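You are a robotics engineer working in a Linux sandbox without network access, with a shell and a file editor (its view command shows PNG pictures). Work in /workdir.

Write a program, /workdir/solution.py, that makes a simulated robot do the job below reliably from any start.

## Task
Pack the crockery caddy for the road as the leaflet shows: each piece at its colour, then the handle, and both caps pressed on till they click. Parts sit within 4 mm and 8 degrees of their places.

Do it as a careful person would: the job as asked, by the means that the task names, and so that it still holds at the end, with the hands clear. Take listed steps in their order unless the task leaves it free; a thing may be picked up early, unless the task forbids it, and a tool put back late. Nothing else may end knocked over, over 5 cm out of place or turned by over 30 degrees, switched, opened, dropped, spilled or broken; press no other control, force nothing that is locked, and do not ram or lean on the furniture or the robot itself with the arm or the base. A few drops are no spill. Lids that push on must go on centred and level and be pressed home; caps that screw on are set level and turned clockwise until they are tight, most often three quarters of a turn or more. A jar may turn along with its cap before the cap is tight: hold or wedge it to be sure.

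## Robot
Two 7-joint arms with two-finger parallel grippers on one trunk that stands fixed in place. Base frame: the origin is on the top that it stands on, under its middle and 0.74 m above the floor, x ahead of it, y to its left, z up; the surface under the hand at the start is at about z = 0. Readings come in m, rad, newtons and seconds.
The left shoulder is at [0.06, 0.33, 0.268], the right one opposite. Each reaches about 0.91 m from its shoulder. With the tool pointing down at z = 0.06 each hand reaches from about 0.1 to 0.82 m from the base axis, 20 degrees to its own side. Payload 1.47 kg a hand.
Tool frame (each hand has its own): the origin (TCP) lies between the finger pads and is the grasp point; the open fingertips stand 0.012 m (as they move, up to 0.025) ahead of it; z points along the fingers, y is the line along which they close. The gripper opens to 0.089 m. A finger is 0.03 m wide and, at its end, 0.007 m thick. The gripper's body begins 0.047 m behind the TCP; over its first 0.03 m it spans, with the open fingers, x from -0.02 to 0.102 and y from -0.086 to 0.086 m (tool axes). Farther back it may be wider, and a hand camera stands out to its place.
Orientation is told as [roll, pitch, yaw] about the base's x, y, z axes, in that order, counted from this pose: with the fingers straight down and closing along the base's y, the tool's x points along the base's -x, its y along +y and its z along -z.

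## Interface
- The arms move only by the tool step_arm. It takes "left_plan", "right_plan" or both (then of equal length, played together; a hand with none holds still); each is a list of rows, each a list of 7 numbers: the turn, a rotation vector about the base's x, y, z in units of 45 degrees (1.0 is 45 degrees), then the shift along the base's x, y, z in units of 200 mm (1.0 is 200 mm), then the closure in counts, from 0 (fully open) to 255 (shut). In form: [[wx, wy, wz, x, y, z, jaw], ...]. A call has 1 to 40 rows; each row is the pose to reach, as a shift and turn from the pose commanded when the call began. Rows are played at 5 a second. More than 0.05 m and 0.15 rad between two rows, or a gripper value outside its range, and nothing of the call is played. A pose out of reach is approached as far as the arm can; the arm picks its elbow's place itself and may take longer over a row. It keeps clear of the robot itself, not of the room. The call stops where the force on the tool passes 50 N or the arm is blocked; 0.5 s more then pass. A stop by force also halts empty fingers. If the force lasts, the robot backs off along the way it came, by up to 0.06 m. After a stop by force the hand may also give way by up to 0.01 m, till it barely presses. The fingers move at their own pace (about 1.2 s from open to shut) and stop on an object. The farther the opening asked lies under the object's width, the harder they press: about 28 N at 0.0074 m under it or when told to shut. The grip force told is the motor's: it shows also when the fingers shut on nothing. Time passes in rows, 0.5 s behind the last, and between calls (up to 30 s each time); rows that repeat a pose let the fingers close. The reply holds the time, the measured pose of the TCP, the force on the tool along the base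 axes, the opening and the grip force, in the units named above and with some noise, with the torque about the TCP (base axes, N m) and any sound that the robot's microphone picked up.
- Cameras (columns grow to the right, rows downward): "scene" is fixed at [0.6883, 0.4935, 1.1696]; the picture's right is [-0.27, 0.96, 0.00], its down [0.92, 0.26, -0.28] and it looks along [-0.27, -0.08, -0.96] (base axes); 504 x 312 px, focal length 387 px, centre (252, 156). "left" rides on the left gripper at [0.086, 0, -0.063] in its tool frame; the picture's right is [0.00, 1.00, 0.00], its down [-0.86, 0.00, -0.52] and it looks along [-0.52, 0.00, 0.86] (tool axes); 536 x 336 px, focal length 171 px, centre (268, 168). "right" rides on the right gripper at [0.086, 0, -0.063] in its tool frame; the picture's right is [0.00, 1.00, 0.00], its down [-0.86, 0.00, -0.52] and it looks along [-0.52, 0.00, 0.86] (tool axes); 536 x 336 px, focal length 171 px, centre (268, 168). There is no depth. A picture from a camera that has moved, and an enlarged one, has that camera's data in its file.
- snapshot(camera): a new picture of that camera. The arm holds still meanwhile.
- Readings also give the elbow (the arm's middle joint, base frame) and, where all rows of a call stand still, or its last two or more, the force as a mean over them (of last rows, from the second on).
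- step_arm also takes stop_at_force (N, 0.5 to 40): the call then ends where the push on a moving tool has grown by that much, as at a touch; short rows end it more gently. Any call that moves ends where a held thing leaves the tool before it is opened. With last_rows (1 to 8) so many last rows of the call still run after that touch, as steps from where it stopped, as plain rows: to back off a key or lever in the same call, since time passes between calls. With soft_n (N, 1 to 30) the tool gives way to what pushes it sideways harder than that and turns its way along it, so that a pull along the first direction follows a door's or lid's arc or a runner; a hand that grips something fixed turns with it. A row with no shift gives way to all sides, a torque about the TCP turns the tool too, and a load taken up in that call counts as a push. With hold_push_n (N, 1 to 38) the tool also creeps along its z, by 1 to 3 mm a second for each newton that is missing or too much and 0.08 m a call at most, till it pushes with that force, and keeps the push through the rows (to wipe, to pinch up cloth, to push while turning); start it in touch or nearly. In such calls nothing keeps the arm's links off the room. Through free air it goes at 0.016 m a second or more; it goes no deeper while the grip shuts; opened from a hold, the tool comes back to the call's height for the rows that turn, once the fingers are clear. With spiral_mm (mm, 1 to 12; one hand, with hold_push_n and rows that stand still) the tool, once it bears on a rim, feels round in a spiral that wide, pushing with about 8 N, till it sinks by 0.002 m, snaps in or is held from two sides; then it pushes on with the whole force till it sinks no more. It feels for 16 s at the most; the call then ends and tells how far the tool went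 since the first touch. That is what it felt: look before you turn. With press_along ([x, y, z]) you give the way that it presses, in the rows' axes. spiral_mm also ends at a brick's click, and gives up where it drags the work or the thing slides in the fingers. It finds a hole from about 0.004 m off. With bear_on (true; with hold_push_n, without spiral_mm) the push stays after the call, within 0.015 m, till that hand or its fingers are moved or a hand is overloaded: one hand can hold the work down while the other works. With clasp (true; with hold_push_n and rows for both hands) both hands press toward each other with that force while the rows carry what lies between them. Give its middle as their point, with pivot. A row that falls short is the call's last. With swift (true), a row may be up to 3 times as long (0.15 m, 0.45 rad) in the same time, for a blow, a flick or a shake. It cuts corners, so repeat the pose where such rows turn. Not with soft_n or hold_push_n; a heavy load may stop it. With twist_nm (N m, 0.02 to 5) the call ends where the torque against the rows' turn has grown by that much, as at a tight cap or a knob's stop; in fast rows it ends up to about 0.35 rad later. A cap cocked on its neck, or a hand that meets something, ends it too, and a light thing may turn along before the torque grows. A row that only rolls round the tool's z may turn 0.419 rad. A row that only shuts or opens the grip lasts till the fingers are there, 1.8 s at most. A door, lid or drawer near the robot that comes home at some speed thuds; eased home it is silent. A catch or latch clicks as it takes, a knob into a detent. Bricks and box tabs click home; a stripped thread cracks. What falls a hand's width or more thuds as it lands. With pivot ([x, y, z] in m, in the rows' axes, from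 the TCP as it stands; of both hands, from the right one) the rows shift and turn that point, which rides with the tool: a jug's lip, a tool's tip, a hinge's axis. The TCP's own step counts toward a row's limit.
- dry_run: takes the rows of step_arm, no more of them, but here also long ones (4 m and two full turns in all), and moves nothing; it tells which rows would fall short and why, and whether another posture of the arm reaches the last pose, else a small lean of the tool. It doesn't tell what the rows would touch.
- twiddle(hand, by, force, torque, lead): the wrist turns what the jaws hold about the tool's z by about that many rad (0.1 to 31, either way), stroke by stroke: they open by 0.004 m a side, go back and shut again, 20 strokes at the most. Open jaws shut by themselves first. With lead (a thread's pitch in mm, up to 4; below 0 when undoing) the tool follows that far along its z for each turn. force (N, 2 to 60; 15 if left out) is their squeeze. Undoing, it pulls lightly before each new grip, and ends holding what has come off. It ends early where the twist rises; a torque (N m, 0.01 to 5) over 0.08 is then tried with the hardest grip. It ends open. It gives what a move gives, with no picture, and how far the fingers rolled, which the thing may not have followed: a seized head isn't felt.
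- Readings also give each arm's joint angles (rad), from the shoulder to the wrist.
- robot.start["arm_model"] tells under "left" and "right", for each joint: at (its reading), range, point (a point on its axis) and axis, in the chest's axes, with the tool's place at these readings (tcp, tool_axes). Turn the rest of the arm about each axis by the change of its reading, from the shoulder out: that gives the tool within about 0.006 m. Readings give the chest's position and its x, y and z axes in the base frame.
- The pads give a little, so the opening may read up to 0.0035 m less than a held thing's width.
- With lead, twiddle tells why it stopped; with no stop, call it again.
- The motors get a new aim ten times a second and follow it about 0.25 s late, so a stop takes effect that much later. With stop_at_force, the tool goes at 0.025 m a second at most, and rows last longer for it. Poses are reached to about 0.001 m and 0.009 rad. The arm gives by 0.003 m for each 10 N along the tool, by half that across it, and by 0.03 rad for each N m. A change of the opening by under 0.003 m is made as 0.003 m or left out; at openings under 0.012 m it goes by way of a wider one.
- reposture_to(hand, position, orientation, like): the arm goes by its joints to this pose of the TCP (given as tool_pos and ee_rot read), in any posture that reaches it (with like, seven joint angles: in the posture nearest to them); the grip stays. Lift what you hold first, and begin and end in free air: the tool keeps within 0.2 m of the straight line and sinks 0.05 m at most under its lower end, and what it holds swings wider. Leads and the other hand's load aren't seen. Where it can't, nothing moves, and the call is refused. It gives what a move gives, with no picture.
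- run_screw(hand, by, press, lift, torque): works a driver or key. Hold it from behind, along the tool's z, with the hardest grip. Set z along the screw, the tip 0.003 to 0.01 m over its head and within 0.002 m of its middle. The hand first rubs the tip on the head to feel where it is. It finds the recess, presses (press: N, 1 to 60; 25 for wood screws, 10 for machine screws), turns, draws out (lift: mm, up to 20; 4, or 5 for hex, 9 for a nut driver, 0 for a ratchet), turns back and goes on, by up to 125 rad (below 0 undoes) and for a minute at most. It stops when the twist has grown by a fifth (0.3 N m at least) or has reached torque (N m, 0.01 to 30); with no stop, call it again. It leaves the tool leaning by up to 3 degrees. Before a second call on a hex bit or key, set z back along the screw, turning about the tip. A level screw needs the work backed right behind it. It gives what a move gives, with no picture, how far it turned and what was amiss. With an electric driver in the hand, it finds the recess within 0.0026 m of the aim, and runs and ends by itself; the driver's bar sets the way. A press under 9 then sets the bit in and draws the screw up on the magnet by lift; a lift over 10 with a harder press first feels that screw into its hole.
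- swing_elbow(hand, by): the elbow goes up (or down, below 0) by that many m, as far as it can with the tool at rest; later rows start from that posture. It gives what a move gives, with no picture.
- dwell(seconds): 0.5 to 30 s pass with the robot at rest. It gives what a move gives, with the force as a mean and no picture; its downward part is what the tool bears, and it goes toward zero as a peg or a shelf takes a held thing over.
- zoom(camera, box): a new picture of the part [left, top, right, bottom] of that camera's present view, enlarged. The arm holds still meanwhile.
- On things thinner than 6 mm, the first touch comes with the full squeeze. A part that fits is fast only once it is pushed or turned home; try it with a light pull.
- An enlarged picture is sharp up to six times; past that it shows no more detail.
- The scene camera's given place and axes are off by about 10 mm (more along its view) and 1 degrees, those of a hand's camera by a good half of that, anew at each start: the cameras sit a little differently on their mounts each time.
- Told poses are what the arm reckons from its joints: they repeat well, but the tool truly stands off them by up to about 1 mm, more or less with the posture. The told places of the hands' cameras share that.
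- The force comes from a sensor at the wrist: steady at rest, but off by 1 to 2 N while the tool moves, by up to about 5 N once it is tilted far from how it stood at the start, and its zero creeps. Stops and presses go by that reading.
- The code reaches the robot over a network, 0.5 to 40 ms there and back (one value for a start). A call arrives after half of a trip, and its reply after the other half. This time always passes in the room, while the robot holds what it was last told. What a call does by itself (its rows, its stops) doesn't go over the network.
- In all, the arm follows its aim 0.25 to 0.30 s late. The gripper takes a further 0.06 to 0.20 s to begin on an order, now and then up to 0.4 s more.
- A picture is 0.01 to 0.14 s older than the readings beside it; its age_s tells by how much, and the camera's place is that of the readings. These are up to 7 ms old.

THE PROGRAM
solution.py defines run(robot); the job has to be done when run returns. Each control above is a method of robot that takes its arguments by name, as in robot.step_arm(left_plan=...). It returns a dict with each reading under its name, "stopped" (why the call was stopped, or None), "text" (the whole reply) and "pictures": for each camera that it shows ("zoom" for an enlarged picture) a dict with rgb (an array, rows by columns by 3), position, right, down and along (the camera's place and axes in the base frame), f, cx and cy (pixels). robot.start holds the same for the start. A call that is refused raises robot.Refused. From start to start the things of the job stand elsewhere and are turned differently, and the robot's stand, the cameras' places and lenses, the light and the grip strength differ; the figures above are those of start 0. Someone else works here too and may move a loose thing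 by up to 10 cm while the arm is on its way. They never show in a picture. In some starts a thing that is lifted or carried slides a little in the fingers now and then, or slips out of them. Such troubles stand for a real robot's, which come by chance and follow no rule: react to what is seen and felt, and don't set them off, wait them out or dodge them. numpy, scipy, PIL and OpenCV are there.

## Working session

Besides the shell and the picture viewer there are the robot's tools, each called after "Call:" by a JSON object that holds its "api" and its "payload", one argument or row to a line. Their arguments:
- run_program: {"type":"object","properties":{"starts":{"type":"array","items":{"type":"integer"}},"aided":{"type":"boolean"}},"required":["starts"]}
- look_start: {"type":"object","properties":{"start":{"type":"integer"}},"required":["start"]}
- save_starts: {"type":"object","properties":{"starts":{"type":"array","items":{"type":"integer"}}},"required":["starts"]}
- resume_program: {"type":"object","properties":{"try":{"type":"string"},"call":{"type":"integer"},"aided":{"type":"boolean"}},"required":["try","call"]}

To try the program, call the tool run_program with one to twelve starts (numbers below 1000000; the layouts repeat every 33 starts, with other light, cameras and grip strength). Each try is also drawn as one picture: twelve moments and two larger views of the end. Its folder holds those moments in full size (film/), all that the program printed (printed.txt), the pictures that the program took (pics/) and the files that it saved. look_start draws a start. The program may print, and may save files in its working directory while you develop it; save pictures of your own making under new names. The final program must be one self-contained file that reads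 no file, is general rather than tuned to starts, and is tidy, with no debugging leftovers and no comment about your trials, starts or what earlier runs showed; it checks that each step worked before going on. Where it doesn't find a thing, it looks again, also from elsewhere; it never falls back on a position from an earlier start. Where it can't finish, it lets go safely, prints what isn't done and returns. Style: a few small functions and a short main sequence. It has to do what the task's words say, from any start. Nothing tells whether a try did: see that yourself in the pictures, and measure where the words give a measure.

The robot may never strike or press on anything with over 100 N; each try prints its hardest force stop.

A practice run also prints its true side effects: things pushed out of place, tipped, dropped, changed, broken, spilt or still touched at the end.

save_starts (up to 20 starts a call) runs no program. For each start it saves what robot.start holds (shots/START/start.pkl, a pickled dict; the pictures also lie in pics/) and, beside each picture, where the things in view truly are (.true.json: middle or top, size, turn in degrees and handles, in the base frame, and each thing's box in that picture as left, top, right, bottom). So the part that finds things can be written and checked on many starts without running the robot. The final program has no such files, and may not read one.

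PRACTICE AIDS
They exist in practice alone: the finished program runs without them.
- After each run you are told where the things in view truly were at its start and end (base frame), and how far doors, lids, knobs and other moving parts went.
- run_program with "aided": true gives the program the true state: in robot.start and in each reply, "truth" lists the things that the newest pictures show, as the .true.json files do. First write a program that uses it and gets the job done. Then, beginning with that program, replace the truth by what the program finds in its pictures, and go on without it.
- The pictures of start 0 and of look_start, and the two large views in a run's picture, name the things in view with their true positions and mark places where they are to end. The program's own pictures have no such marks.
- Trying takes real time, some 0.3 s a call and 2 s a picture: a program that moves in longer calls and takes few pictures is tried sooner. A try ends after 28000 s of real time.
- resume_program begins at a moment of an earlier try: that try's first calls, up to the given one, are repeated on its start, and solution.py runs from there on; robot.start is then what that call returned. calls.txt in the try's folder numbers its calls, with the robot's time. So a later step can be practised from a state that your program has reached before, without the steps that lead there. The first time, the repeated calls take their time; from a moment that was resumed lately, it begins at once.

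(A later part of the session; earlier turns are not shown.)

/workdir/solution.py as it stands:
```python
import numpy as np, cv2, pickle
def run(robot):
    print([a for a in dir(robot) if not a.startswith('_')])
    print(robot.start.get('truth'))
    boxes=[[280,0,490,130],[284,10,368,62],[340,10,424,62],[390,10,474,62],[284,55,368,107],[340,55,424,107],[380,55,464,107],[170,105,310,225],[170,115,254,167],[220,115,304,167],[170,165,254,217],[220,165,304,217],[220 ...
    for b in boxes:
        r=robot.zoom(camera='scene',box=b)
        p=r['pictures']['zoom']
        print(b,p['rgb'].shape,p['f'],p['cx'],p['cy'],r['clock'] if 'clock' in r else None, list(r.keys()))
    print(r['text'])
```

View /workdir/v/sc16.png

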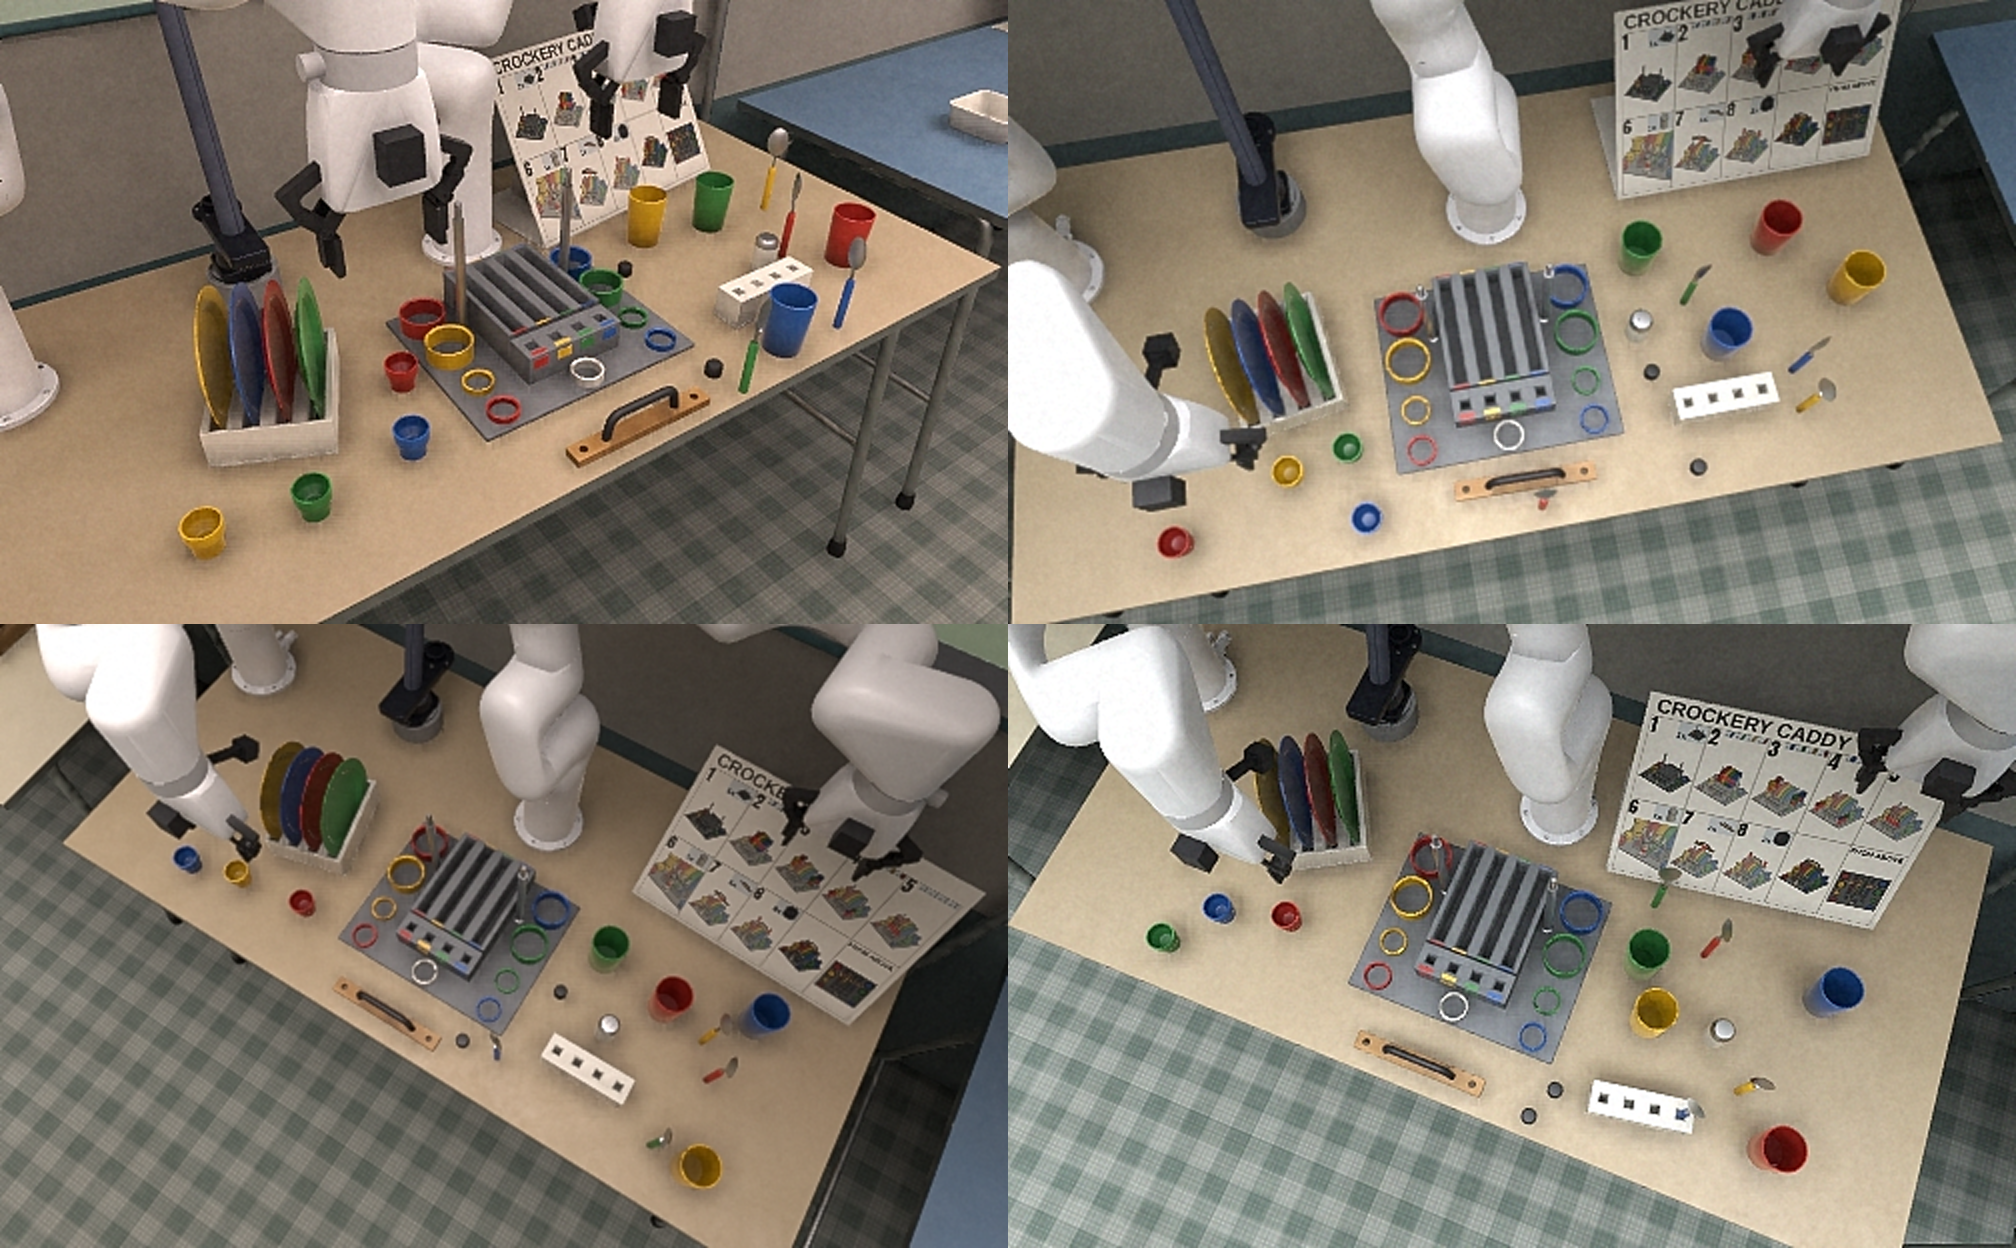

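```bash
cd /workdir; cat > devlib.py <<'E'
import numpy as np, cv2, pickle, time
from scipy.spatial.transform import Rotation as Rot
R0=np.diag([-1.,1,-1])
def Rz(a): return Rot.from_euler('z',a).as_matrix()
def tool(yaw,tilt=0.0,side=0.0): return Rz(yaw)@Rot.from_euler('y',tilt).as_matrix()@Rot.from_euler('x',side).as_matrix()@R0
class D:
    def __init__(s,robot):
        s.r=robot; s.last=dict(robot.start); s.log=[('start',{},robot.start)]; s.jaw={'left':0,'right':0}
    def call(s,name,**k):
        t=time.time(); r=getattr(s.r,name)(**k); 
        s.log.append((name,k,r)); 
        if 'left_tool_pos' in r: s.last=r
        print(len(s.log)-1,name,'%.1fs'%(time.time()-t),list(r.get('pictures',{}) or {}),r.get('stopped'),r.get('clock'))
        return r
    def pose(s,h):
        return np.array(s.last[h+'_tool_pos']),Rot.from_euler('xyz',s.last[h+'_ee_rot']).as_matrix()@R0
    def rows(s,h,p,R,jaw=None,step=0.04,turn=0.13):
        p0,Ra=s.pose(h); w=Rot.from_matrix(R@Ra.T).as_rotvec(); d=np.array(p)-p0
        n=int(max(1,np.ceil(np.linalg.norm(d)/step),np.ceil(np.linalg.norm(w)/turn)))
        if jaw is not None: s.jaw[h]=jaw
        return [[*map(float,w*i/n/(np.pi/4)),*map(float,d*i/n/0.2),s.jaw[h]] for i in range(1,n+1)]
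    def go(s,h,p,R,jaw=None,hold=1,step=0.04,**k):
        rows=s.rows(h,p,R,jaw,step); rows+=[rows[-1]]*hold
        r=s.call('step_arm',**{h+'_plan':rows[:40]},**k)
        q,Rb=s.pose(h)
        print('   err',((q-p)*1000).round(1),Rot.from_matrix(Rb@R.T).as_rotvec().round(3),'j',r[h+'_joint angles'],'w',r[h+'_width'],'F',r[h+'_ft_force'])
        return r
    def zoom_at(s,cam,P,z,base):
        v=np.array(P)-base['position']; d=v@base['along']
        u,w=base['cx']+base['f']*(v@base['right'])/d, base['cy']+base['f']*(v@base['down'])/d
        H,W=base['rgb'].shape[:2]; a,b=W/z/2,H/z/2
        u=np.clip(u,a,W-a); w=np.clip(w,b,H-b)
        return s.call('zoom',camera=cam,box=[float(u-a),float(w-b),float(u+a),float(w+b)])
    def save(s): pickle.dump(s.log,open('log.pkl','wb'))
E
cat > e1.py <<'E'
def run(robot):
    d=D(robot)
    try:
        r=d.go('right',[0.46,0.08,0.36],tool(0))
        print(r['text'])
        d.go('right',[0.35,-0.5,0.36],tool(-1.3))
        sc=robot.start['pictures']['scene']
        for P in [(0.5,0.38,0),(0.35,0.57,0),(0.5,0.63,0),(0.3,0.3,0.05),(0.45,0.6,0.03)]:
            r=d.zoom_at('scene',P,6,sc)
            print([(t['name'],t['centre'],t['size'],t['yaw']) for t in r['truth'] if 'box' in t or t['name'].split()[0] not in ('red','yellow','green','blue')])
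        d.go('left',[0.07,0.73,0.36],tool(0))
        d.go('left',[0.35,0.6,0.34],tool(-1.5))
        for p,yaw,tilt in [((0.35,0.42,0.27),-1.57,0),((0.42,0.29,0.27),-3.1,0),((0.33,0.15,0.27),-4.7,0),((0.42,0.29,0.27),-3.1,0.3),((0.33,0.29,0.27),-3.1,0.54)]:
            r=d.go('left',p,tool(yaw,tilt))
            if 'left' not in (r.get('pictures') or {}): r=d.call('snapshot',camera='left')
            d.zoom_at('left',(0.33,0.29,0.03),2,r['pictures']['left'])
        print(r['text'])
        r=d.call('dry_run',left_plan=d.rows('left',(0.142,0.417,0.27),tool(-1.5),step=1,turn=5))
        print(r)
    finally:
        d.save()
E
cat devlib.py e1.py > solution.py
```

```text
(no output)
```

Call:
{"api": "run_program", "payload": {
  "starts": [2],
  "aided": true
}}

```text
start 2: the program ran to its end; ended at 24 s after 25 calls; force stops 0; side effects: pressed on awning front with the arm or base; picture: runs/003_start2/film.png
truly, at the start (base frame, m): red picnic plate middle [0.226, 0.003, 0.089], turned 96.0 degrees; red picnic cup middle [0.268, 0.558, 0.043], turned 92.0 degrees; red egg cup middle [0.468, -0.103, 0.019], turned -129.0 degrees; red picnic spoon middle [0.214, 0.732, 0.073], turned -178.0 degrees; yellow picnic plate middle [0.233, -0.068, 0.089], turned 96.0 degrees; yellow picnic cup middle [0.446, 0.768, 0.043], turned 41.0 degrees; yellow egg cup middle [0.441, -0.002, 0.019], turned -68.0 degrees; yellow picnic spoon middle [0.139, 0.468, 0.073], turned -42.0 degrees; green picnic plate middle [0.223, 0.039, 0.089], turned 96.0 degrees; green picnic cup middle [0.521, 0.557, 0.043], turned 43.0 degrees; green egg cup middle [0.39, 0.077, 0.019], turned 103.0 degrees; green picnic spoon middle [0.396, 0.632, 0.073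], turned 147.0 degrees; blue picnic plate middle [0.23, -0.033, 0.089], turned 96.0 degrees; blue picnic cup middle [0.353, 0.757, 0.043], turned -172.0 degrees; blue egg cup middle [0.339, -0.198, 0.019], turned -15.0 degrees; blue picnic spoon middle [0.204, 0.854, 0.073], turned -14.0 degrees
truly, at the end (base frame, m): red picnic plate middle [0.226, 0.003, 0.089], turned 96.0 degrees; red picnic cup middle [0.268, 0.558, 0.043], turned 92.0 degrees; red egg cup middle [0.468, -0.103, 0.019], turned -129.0 degrees; red picnic spoon middle [0.214, 0.732, 0.073], turned -178.0 degrees; yellow picnic plate middle [0.233, -0.068, 0.089], turned 96.0 degrees; yellow picnic cup middle [0.446, 0.768, 0.043], turned 41.0 degrees; yellow egg cup middle [0.441, -0.002, 0.019], turned -68.0 degrees; yellow picnic spoon middle [0.139, 0.468, 0.073], turned -42.0 degrees; green picnic plate middle [0.223, 0.039, 0.089], turned 96.0 degrees; green picnic cup middle [0.521, 0.557, 0.043], turned 43.0 degrees; green egg cup middle [0.39, 0.077, 0.019], turned 103.0 degrees; green picnic spoon middle [0.396, 0.632, 0.073], turned 147.0 degrees; blue picnic plate middle [0.23, -0.033, 0.089], turned 96.0 degrees; blue picnic cup middle [0.353, 0.757, 0.043], turned -172.0 degrees; blue egg cup middle [0.339, -0.198, 0.019], turned -15.0 degrees; blue picnic spoon middle [0.204, 0.854, 0.073], turned -14.0 degrees
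 None None
taken
25 dry_run 0.1s [] None None
{'stopped': None, 'text': 'every row is in reach', 'every row is in reach': '', 'truth': [{'name': 'red picnic plate', 'centre': [0.226, 0.003, 0.089], 'size': [0.17, 0.17, 0.014], 'yaw': 96.0, 'tilt': 86, 'foot_top_z': [0.003, 0.174]}, {'name': 'red picnic cup', 'centre': [0.268, 0.558, 0.043], 'size': [0.06, 0.058, 0.085], 'yaw': 92.0, 'tilt': 0, 'foot_top_z': [0.0, 0.085]}, {'name': 'red egg cup', 'centre': [0.468, -0.103, 0.019], 'size': [0.042, 0.042, 0.038], 'yaw': -129.0, 'tilt': 0, 'foot_top_z': [0.0, 0.038]}, {'name': 'red picnic spoon', 'centre': [0.214, 0.732, 0.073], 'size': [0.012, 0.032, 0.146], 'yaw': -178.0, 'tilt': 0, 'foot_top_z': [0.0, 0.146]}, {'name': 'yellow picnic plate', 'centre': [0.233, -0.068, 0.089], 'size': [0.17, 0.17, 0.014], 'yaw': 96.0, 'tilt': 86, 'foot_top_z': [0.003, 0.174]}, {'name': 'yellow picnic cup', 'centre': [0.446, 0.768, 0.043], 'size': [0.06, 0.058, 0.085], 'yaw': 41.0, 'tilt': 0, 'foot_top_z': [0.0, 0.085]}, {'name': 'yellow egg cup', 'centre': [0.441, -0.002, 0.019], 'size': [0.042, 0.042, 0.038], 'yaw': -68.0, 'tilt': 0, 'foot_top_z': [0.0, 0.038]}, {'name': 'yellow picnic spoon', 'centre': [0.139, 0.468, 0.073], 'size': [0.012, 0.032, 0.146], 'yaw': -42.0, 'tilt': 0, 'foot_top_z': [0.0, 0.146]}, {'name': 'green picnic plate', 'centre': [0.223, 0.039, 0.089], 'size': [0.17, 0.17, 0.014], 'yaw': 96.0, 'tilt': 86, 'foot_top_z': [0.003, 0.174]}, {'name': 'green picnic cup', 'centre': [0.521, 0.557, 0.043], 'size': [0.06, 0.058, 0.085], 'yaw': 43.0, 'tilt': 0, 'foot_top_z': [0.0, 0.085]}, {'name': 'green egg cup', 'centre': [0.39, 0.077, 0.019], 'size': [0.042, 0.042, 0.038], 'yaw': 103.0, 'tilt': 0, 'foot_top_z': [0.0, 0.038]}, {'name': 'green picnic spoon', 'centre': [0.396, 0.632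, 0.073], 'size': [0.012, 0.032, 0.146], 'yaw': 147.0, 'tilt': 0, 'foot_top_z': [0.0, 0.146]}, {'name': 'blue picnic plate', 'centre': [0.23, -0.033, 0.089], 'size': [0.17, 0.17, 0.014], 'yaw': 96.0, 'tilt': 86, 'foot_top_z': [0.003, 0.174]}, {'name': 'blue picnic cup', 'centre': [0.353, 0.757, 0.043], 'size': [0.06, 0.058, 0.085], 'yaw': -172.0, 'tilt': 0, 'foot_top_z': [0.0, 0.085]}, {'name': 'blue egg cup', 'centre': [0.339, -0.198, 0.019], 'size': [0.042, 0.042, 0.038], 'yaw': -15.0, 'tilt': 0, 'foot_top_z': [0.0, 0.038]}, {'name': 'blue picnic spoon', 'centre': [0.204, 0.854, 0.073], 'size': [0.012, 0.032, 0.146], 'yaw': -14.0, 'tilt': 0, 'foot_top_z': [0.0, 0.146]}], 'pictures': {}}
```

```bash
cd /workdir; ls runs; d=$(ls -d runs/* | tail -1); cat $d/printed.txt | cut -c1-900; ls $d $d/pics | tr '\n' ' '
```

```text
002_start2
003_start2
1 step_arm 1.1s [] None 1.2
   err [-0.7  0.  -0.6] [0.    0.    0.002] j [0.501, 0.396, 0.422, 1.178, -0.159, 1.599, -2.253] w 0.0888 F [-0.1, 0.1, -0.1]
clock: 1.2
left_tool_pos: [0.0685, 0.7305, 0.2967]
left_ee_rot: [0.0, 0.0, -0.002]
left_ft_force: [0.0, 0.0, 0.0]
left_wrist_torque: [0.0, 0.01, 0.0]
left_width: 0.0888
left_gripper_force: 0.0
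left_joint angles: [-1.513, -0.265, -0.031, 2.117, -0.009, 1.29, 1.599]
left_elbow: [0.057, 0.3042, 0.565]
right_tool_pos: [0.4593, 0.08, 0.3594]
right_ee_rot: [0.0, 0.0, 0.002]
right_ft_force: [-0.1, 0.1, -0.1]
right_wrist_torque: [-0.01, 0.0, 0.0]
right_width: 0.0888
right_gripper_force: 0.0
right_joint angles: [0.501, 0.396, 0.422, 1.178, -0.159, 1.599, -2.253]
right_elbow: [0.1871, -0.2361, 0.5198]
right joints allow a turn about the tool's z of: [5.411, -0.873]
chest position: [0.0001, 0.0001, 0.2678]
chest axes: [[1.0, 0.0, 0.0], [0.0, 1.0, 0.0], [0.0, 0.0, 1.0]]
2 step_arm 3.5s [] None 5.1
   err [ 0.  -0.3  0.7] [ 0.002 -0.001 -0.004] j [-0.168, -0.496, -0.269, 2.107, -0.124, 1.515, -2.236] w 0.0888 F [-0.2, 0.1, -0.3]
3 zoom 0.4s ['zoom'] None None
[]
4 zoom 0.3s ['zoom'] None None
[]
5 zoom 0.3s ['zoom'] None None
[]
6 zoom 0.3s ['zoom'] None None
[]
7 zoom 0.3s ['zoom'] None None
[]
8 step_arm 1.1s [] None 6.3
   err [-0.1 -0.4 -0.4] [ 0.     0.    -0.002] j [-1.499, -0.262, -0.038, 1.934, -0.01, 1.47, 1.606] w 0.0888 F [0.0, 0.0, -0.3]
9 step_arm 2.8s [] None 9.4
   err [0.4 0.  0.6] [0.005 0.    0.004] j [-1.035, -0.29, 0.244, 2.007, 0.065, 1.414, 0.836] w 0.0888 F [0.0, 0.1, 0.1]
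10 step_arm 1.5s [] None 11.2
   err [-0.8  0.1 -0.2] [-0.004  0.002  0.001] j [-0.841, -0.672, 0.421, 2.452, 0.267, 1.328, 1.002] w 0.0888 F [0.1, 0.1, 0.0]
11 snapshot 0.4s ['left'] None None
12 zoom 0.3s ['zoom'] None None
13 step_arm 2.5s [] None 14.4
   err [ 0.4  0.7 -0.3] [-0.     0.004 -0.005] j [-0.408, -0.431, 0.442, 2.295, 0.19, 1.248, -0.028] w 0.0888 F [-0.1, 0.0, 0.2]
14 snapshot 0.3s ['left'] None None
15 zoom 0.3s ['zoom'] None None
16 step_arm 3.0s [] None 17.8
   err [-0.3 -0.4  0.2] [-0.002 -0.     0.002] j [0.084, -0.581, 0.408, 2.402, 0.23, 1.288, -1.189] w 0.0888 F [0.1, 0.2, -0.1]
17 snapshot 0.4s ['left'] None None
18 zoom 0.3s ['zoom'] None None
19 step_arm 3.0s [] None 21.1
   err [0.2 0.2 0. ] [-0.005 -0.002  0.003] j [-0.428, -0.714, 0.476, 2.559, 0.368, 0.955, -0.138] w 0.0888 F [0.0, 0.1, -0.2]
20 snapshot 0.3s ['left'] None None
21 zoom 0.3s ['zoom'] None None
22 step_arm 2.6s [] stopped in row 4 (left hand): the arm was blocked (upper arm on something outside); the commanded pose is now the measured one 24.0
   err [47.3  8.3 -6.1] [-0.018  0.122  0.026] j [-0.325, -0.986, 0.401, 2.773, 0.412, 0.916, -0.141] w 0.0888 F [-0.1, 0.3, -0.2]
23 snapshot 0.4s ['left'] None None
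24 zoom 0.2s ['zoom'] None None
taken
25 dry_run 0.1s [] None None
{'stopped': None, 'text': 'every row is in reach', 'every row is in reach': '', 'truth': [{'name': 'red picnic plate', 'centre': [0.226, 0.003, 0.089], 'size': [0.17, 0.17, 0.014], 'yaw': 96.0, 'tilt': 86, 'foot_top_z': [0.003, 0.174]}, {'name': 'red picnic cup', 'centre': [0.268, 0.558, 0.043], 'size': [0.06, 0.058, 0.085], 'yaw': 92.0, 'tilt': 0, 'foot_top_z': [0.0, 0.085]}, {'name': 'red egg cup', 'centre': [0.468, -0.103, 0.019], 'size': [0.042, 0.042, 0.038], 'yaw': -129.0, 'tilt': 0, 'foot_top_z': [0.0, 0.038]}, {'name': 'red picnic spoon', 'centre': [0.214, 0.732, 0.073], 'size': [0.012, 0.032, 0.146], 'yaw': -178.0, 'tilt': 0, 'foot_top_z': [0.0, 0.146]}, {'name': 'yellow picnic plate', 'centre': [0.233, -0.068, 0.089], 'size': [0.17, 0.17, 0.014], 'yaw': 96.0, 'tilt': 86, 'foot_top_z': [0.003, 0.174]}, {'name': 'yellow picnic cup', 'centre': [0.446, 0.768, 0.043], 'size': [0.06,
runs/003_start2: calls.txt film film.png log.pkl pics printed.txt solution.py  runs/003_start2/pics: 000_left.json 000_left.png 000_right.json 000_right.png 000_scene.json 000_scene.png 004_zoom.json 004_zoom.png 005_zoom.json 005_zoom.png 006_zoom.json 006_zoom.png 007_zoom.json 007_zoom.png 008_zoom.json 008_zoom.png 013_left.json 013_left.png 014_zoom.json 014_zoom.png 016_left.json 016_left.png 017_zoom.json 017_zoom.png 020_left.json 020_left.png 021_zoom.json 021_zoom.png 023_left.json 023_left.png 024_zoom.json 024_zoom.png 027_left.json 027_left.png 028_zoom.json 028_zoom.png 
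```

```bash
cd /workdir; cat > mont.py <<'E'
import sys,cv2,numpy as np
def mont(ims,out,cols=2,scale=1.0):
    ims=[cv2.imread(i) if isinstance(i,str) else i for i in ims]
    ims=[cv2.resize(i,None,fx=scale,fy=scale,interpolation=cv2.INTER_CUBIC if scale>1 else cv2.INTER_AREA) if scale!=1 else i for i in ims]
    h=max(i.shape[0] for i in ims); w=max(i.shape[1] for i in ims)
    rows=(len(ims)+cols-1)//cols; M=np.zeros((rows*h,cols*w,3),np.uint8)
    for k,i in enumerate(ims): M[k//cols*h:k//cols*h+i.shape[0],k%cols*w:k%cols*w+i.shape[1]]=i
    cv2.imwrite(out,M)
if __name__=='__main__':
    mont(sys.argv[4:],sys.argv[1],int(sys.argv[2]),float(sys.argv[3]))
E
cd runs/003_start2; python3 ../../mont.py ../../v/a.png 3 1 pics/01[3467]*.png pics/02*.png film/11*.png film/05*.png; python3 -c "
import pickle
L=pickle.load(open('log.pkl','rb'))
for i,(n,k,r) in enumerate(L):
    print(i,n,[(t['name'],t['centre'],t['size'],t['yaw']) for t in r['truth'] if t['name'].split()[0] not in ('red','yellow','green','blue')], len(r['truth']))
"; head -30 calls.txt | cut -c1-200
```

```text
0 start [] 16
1 step_arm [] 16
2 step_arm [] 16
3 zoom [] 16
4 zoom [] 16
5 zoom [] 16
6 zoom [] 16
7 zoom [] 16
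8 step_arm [] 16
9 step_arm [] 16
10 step_arm [] 16
11 snapshot [] 16
12 zoom [] 16
13 step_arm [] 16
14 snapshot [] 16
15 zoom [] 16
16 step_arm [] 16
17 snapshot [] 16
18 zoom [] 16
19 step_arm [] 16
20 snapshot [] 16
21 zoom [] 16
22 step_arm [] 16
23 snapshot [] 16
24 zoom [] 16
25 dry_run [] 16
1 1.2 s step_arm
2 5.1 s step_arm
3 5.1 s zoom
4 5.1 s zoom
5 5.1 s zoom
6 5.1 s zoom
7 5.1 s zoom
8 6.3 s step_arm
9 9.4 s step_arm
10 11.2 s step_arm
11 11.2 s snapshot
12 11.2 s zoom
13 14.4 s step_arm
14 14.4 s snapshot
15 14.4 s zoom
16 17.8 s step_arm
17 17.8 s snapshot
18 17.8 s zoom
19 21.1 s step_arm
20 21.1 s snapshot
21 21.1 s zoom
22 24.0 s step_arm
23 24.0 s snapshot
24 24.1 s zoom
25 24.1 s dry_run
```

View /workdir/v/a.png

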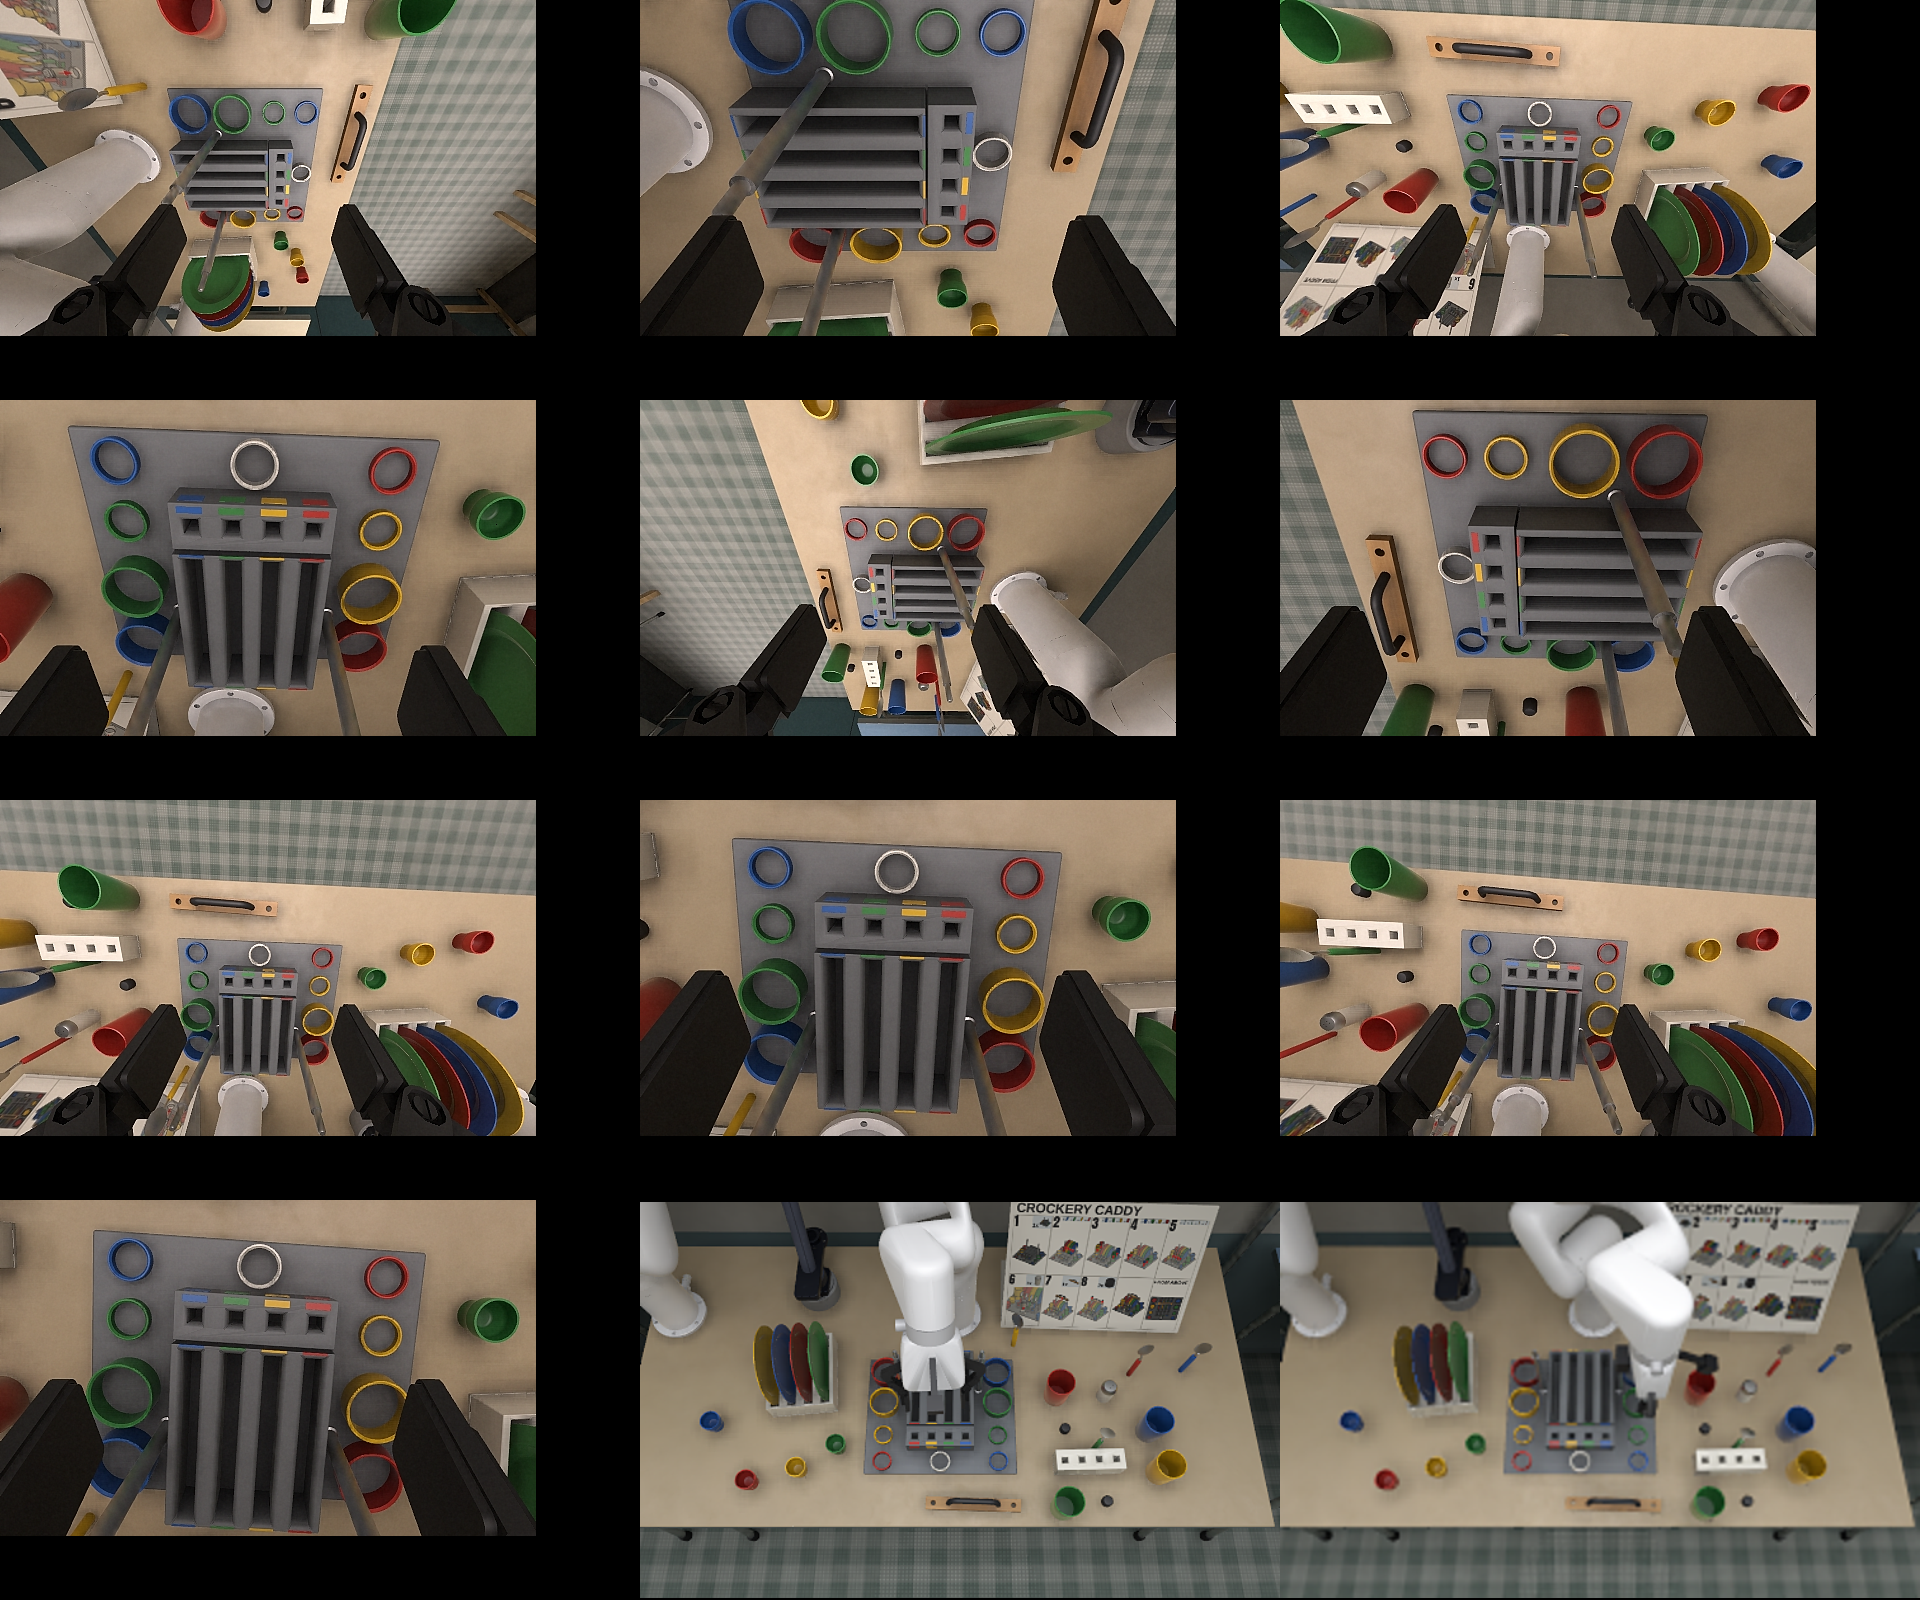

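```bash
cd /workdir; cat > kin_test.py <<'E'
import numpy as np,pickle,sys
from scipy.spatial.transform import Rotation as Rot
from devlib import *
np.set_printoptions(precision=3,suppress=True,linewidth=160)
L=pickle.load(open(sys.argv[1],'rb'))
st=L[0][2]
class K:
    def __init__(s,h):
        m=st['arm_model'][h]; s.at=np.array(m['at']); s.pt=np.array(m['point'])+st['chest position']; s.ax=np.array(m['axis']); s.ax/=np.linalg.norm(s.ax,axis=1)[:,None]
        s.tcp=np.array(m['tcp'])+st['chest position']; s.R=np.array(m['tool_axes']).T; s.rng=np.array(m['range'])
    def fk(s,q):
        R=np.eye(3);t=np.zeros(3);P=[];A=[]
        for i in range(7):
            P.append(R@s.pt[i]+t);A.append(R@s.ax[i])
            r=Rot.from_rotvec(s.ax[i]*(q[i]-s.at[i])).as_matrix()
            t=t+R@(s.pt[i]-r@s.pt[i]);R=R@r
        return R@s.tcp+t,R@s.R,np.array(P),np.array(A)
    def ik(s,q,p,R,W=np.ones(7)):
        q=q.copy()
        for it in range(20):
            x,Rx,P,A=s.fk(q); e=np.r_[p-x,Rot.from_matrix(R@Rx.T).as_rotvec()]
            if np.abs(e).max()<1e-5:break
            J=np.vstack([np.cross(A,x-P).T,A.T])*W
            q+=W*(J.T@np.linalg.solve(J@J.T+1e-6*np.eye(6),e))
        return q
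prev=st
for i,(n,k,r) in enumerate(L):
    if n!='step_arm': continue
    for h in ['left','right']:
        if h+'_plan' not in k: continue
        kk=K(h); q=np.array(prev[h+'_joint angles']); p0,Ra,_,_=kk.fk(q)
        for row in k[h+'_plan']:
            q=kk.ik(q,p0+np.array(row[3:6])*.2,Rot.from_rotvec(np.array(row[:3])*np.pi/4).as_matrix()@Ra)
        qq=np.array(r[h+'_joint angles']); x,_,P,_=kk.fk(qq)
        print(i,h,'pred',q,'\n       real',qq,'fkerr',(x-r[h+'_tool_pos'])*1000,'elbow',r[h+'_elbow'],P[2],P[3], r.get(h+" joints allow a turn about the tool's z of"))
    prev=r
E
python3 kin_test.py runs/003_start2/log.pkl
```

```text
1 right pred [ 0.505  0.398  0.417  1.171 -0.159  1.601 -2.252] 
       real [ 0.501  0.396  0.422  1.178 -0.159  1.599 -2.253] fkerr [ 0.152 -0.165 -0.469] elbow [0.1871, -0.2361, 0.5198] [ 0.159 -0.276  0.538] [ 0.188 -0.235  0.52 ] [5.411, -0.873]
2 right pred [-0.192 -0.492 -0.25   2.11  -0.118  1.511 -2.246] 
       real [-0.168 -0.496 -0.269  2.107 -0.124  1.515 -2.236] fkerr [-0.18   0.088  0.12 ] elbow [-0.0359, -0.328, 0.55] [-0.077 -0.307  0.526] [-0.036 -0.328  0.55 ] [6.283, -2.094]
8 left pred [-1.512 -0.261 -0.028  1.935 -0.008  1.466  1.604] 
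       real [-1.499 -0.262 -0.038  1.934 -0.01   1.47   1.606] fkerr [ 1.011 -0.281  0.401] elbow [0.0559, 0.3052, 0.565] [0.055 0.254 0.551] [0.056 0.305 0.564] [5.76, -1.571]
9 left pred [-1.042 -0.287  0.25   2.004  0.071  1.418  0.83 ] 
       real [-1.035 -0.29   0.244  2.007  0.065  1.414  0.836] fkerr [-0.158  0.292 -0.166] elbow [0.0526, 0.2929, 0.5629] [0.017 0.258 0.549] [0.053 0.294 0.563] [4.014, -2.269]
10 left pred [-0.842 -0.671  0.423  2.45   0.265  1.327  1.005] 
       real [-0.841 -0.672  0.421  2.452  0.267  1.328  1.002] fkerr [ 0.097 -0.045 -0.238] elbow [-0.0201, 0.2081, 0.5269] [-0.062  0.194  0.497] [-0.021  0.208  0.527] [5.76, -3.142]
13 left pred [-0.419 -0.439  0.451  2.299  0.198  1.246 -0.028] 
       real [-0.408 -0.431  0.442  2.295  0.19   1.248 -0.028] fkerr [ 0.224 -0.607  0.027] elbow [-0.0038, 0.278, 0.554] [-0.052  0.282  0.534] [-0.004  0.278  0.554] [3.316, -4.014]
16 left pred [ 0.102 -0.573  0.395  2.399  0.221  1.286 -1.184] 
       real [ 0.084 -0.581  0.408  2.402  0.23   1.288 -1.189] fkerr [ 0.067  0.617 -0.438] elbow [-0.062, 0.319, 0.5391] [-0.1    0.344  0.513] [-0.062  0.319  0.539] [2.094, -4.363]
19 left pred [-0.424 -0.711  0.474  2.558  0.36   0.955 -0.132] 
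       real [-0.428 -0.714  0.476  2.559  0.368  0.955 -0.138] fkerr [ 0.008 -0.006  0.015] elbow [-0.0718, 0.243, 0.52] [-0.114  0.251  0.489] [-0.072  0.243  0.52 ] [4.014, -3.84]
22 left pred [-0.229 -1.363  0.384  2.934  0.441  1.019 -0.132] 
       real [-0.325 -0.986  0.401  2.773  0.412  0.916 -0.141] fkerr [ 0.164 -0.277  0.191] elbow [-0.1399, 0.2409, 0.47] [-0.171  0.252  0.43 ] [-0.14   0.241  0.47 ] [4.189, -2.618]
```

```bash
cd /workdir; cat > rect.py <<'E'
import pickle,cv2,numpy as np,sys
from mont import mont
def proj(p,X):
    v=X-p['position']; d=v@p['along']
    return np.stack([p['cx']+p['f']*(v@p['right'])/d,p['cy']+p['f']*(v@p['down'])/d],-1)
def rect(p,z=0,xr=(-0.25,0.65),yr=(-0.4,1.0),res=0.0028):
    xs=np.arange(*xr,res);ys=np.arange(*yr,res)
    X=np.stack(np.meshgrid(xs,ys,[z],indexing='ij'),-1)[:,:,0]
    uv=(proj(p,X)-0.5).astype(np.float32)
    return cv2.remap(p['rgb'][...,::-1].copy(),uv[...,0],uv[...,1],cv2.INTER_LINEAR)
if __name__=='__main__':
    ims=[]
    for k in range(20):
        s=pickle.load(open(f'shots/{k}/start.pkl','rb')); I=rect(s['pictures']['scene'])
        for x in np.arange(-0.2,0.65,0.2):
            for y in np.arange(-0.2,1,0.2): cv2.drawMarker(I,(int((y+.4)/.0028),int((x+.25)/.0028)),(255,0,255),cv2.MARKER_CROSS,7)
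        cv2.putText(I,str(k),(5,25),0,0.9,(0,255,255),2); ims.append(I)
    mont(ims,'v/a.png',4)
E
python3 rect.py
```

```text
(no output)
```

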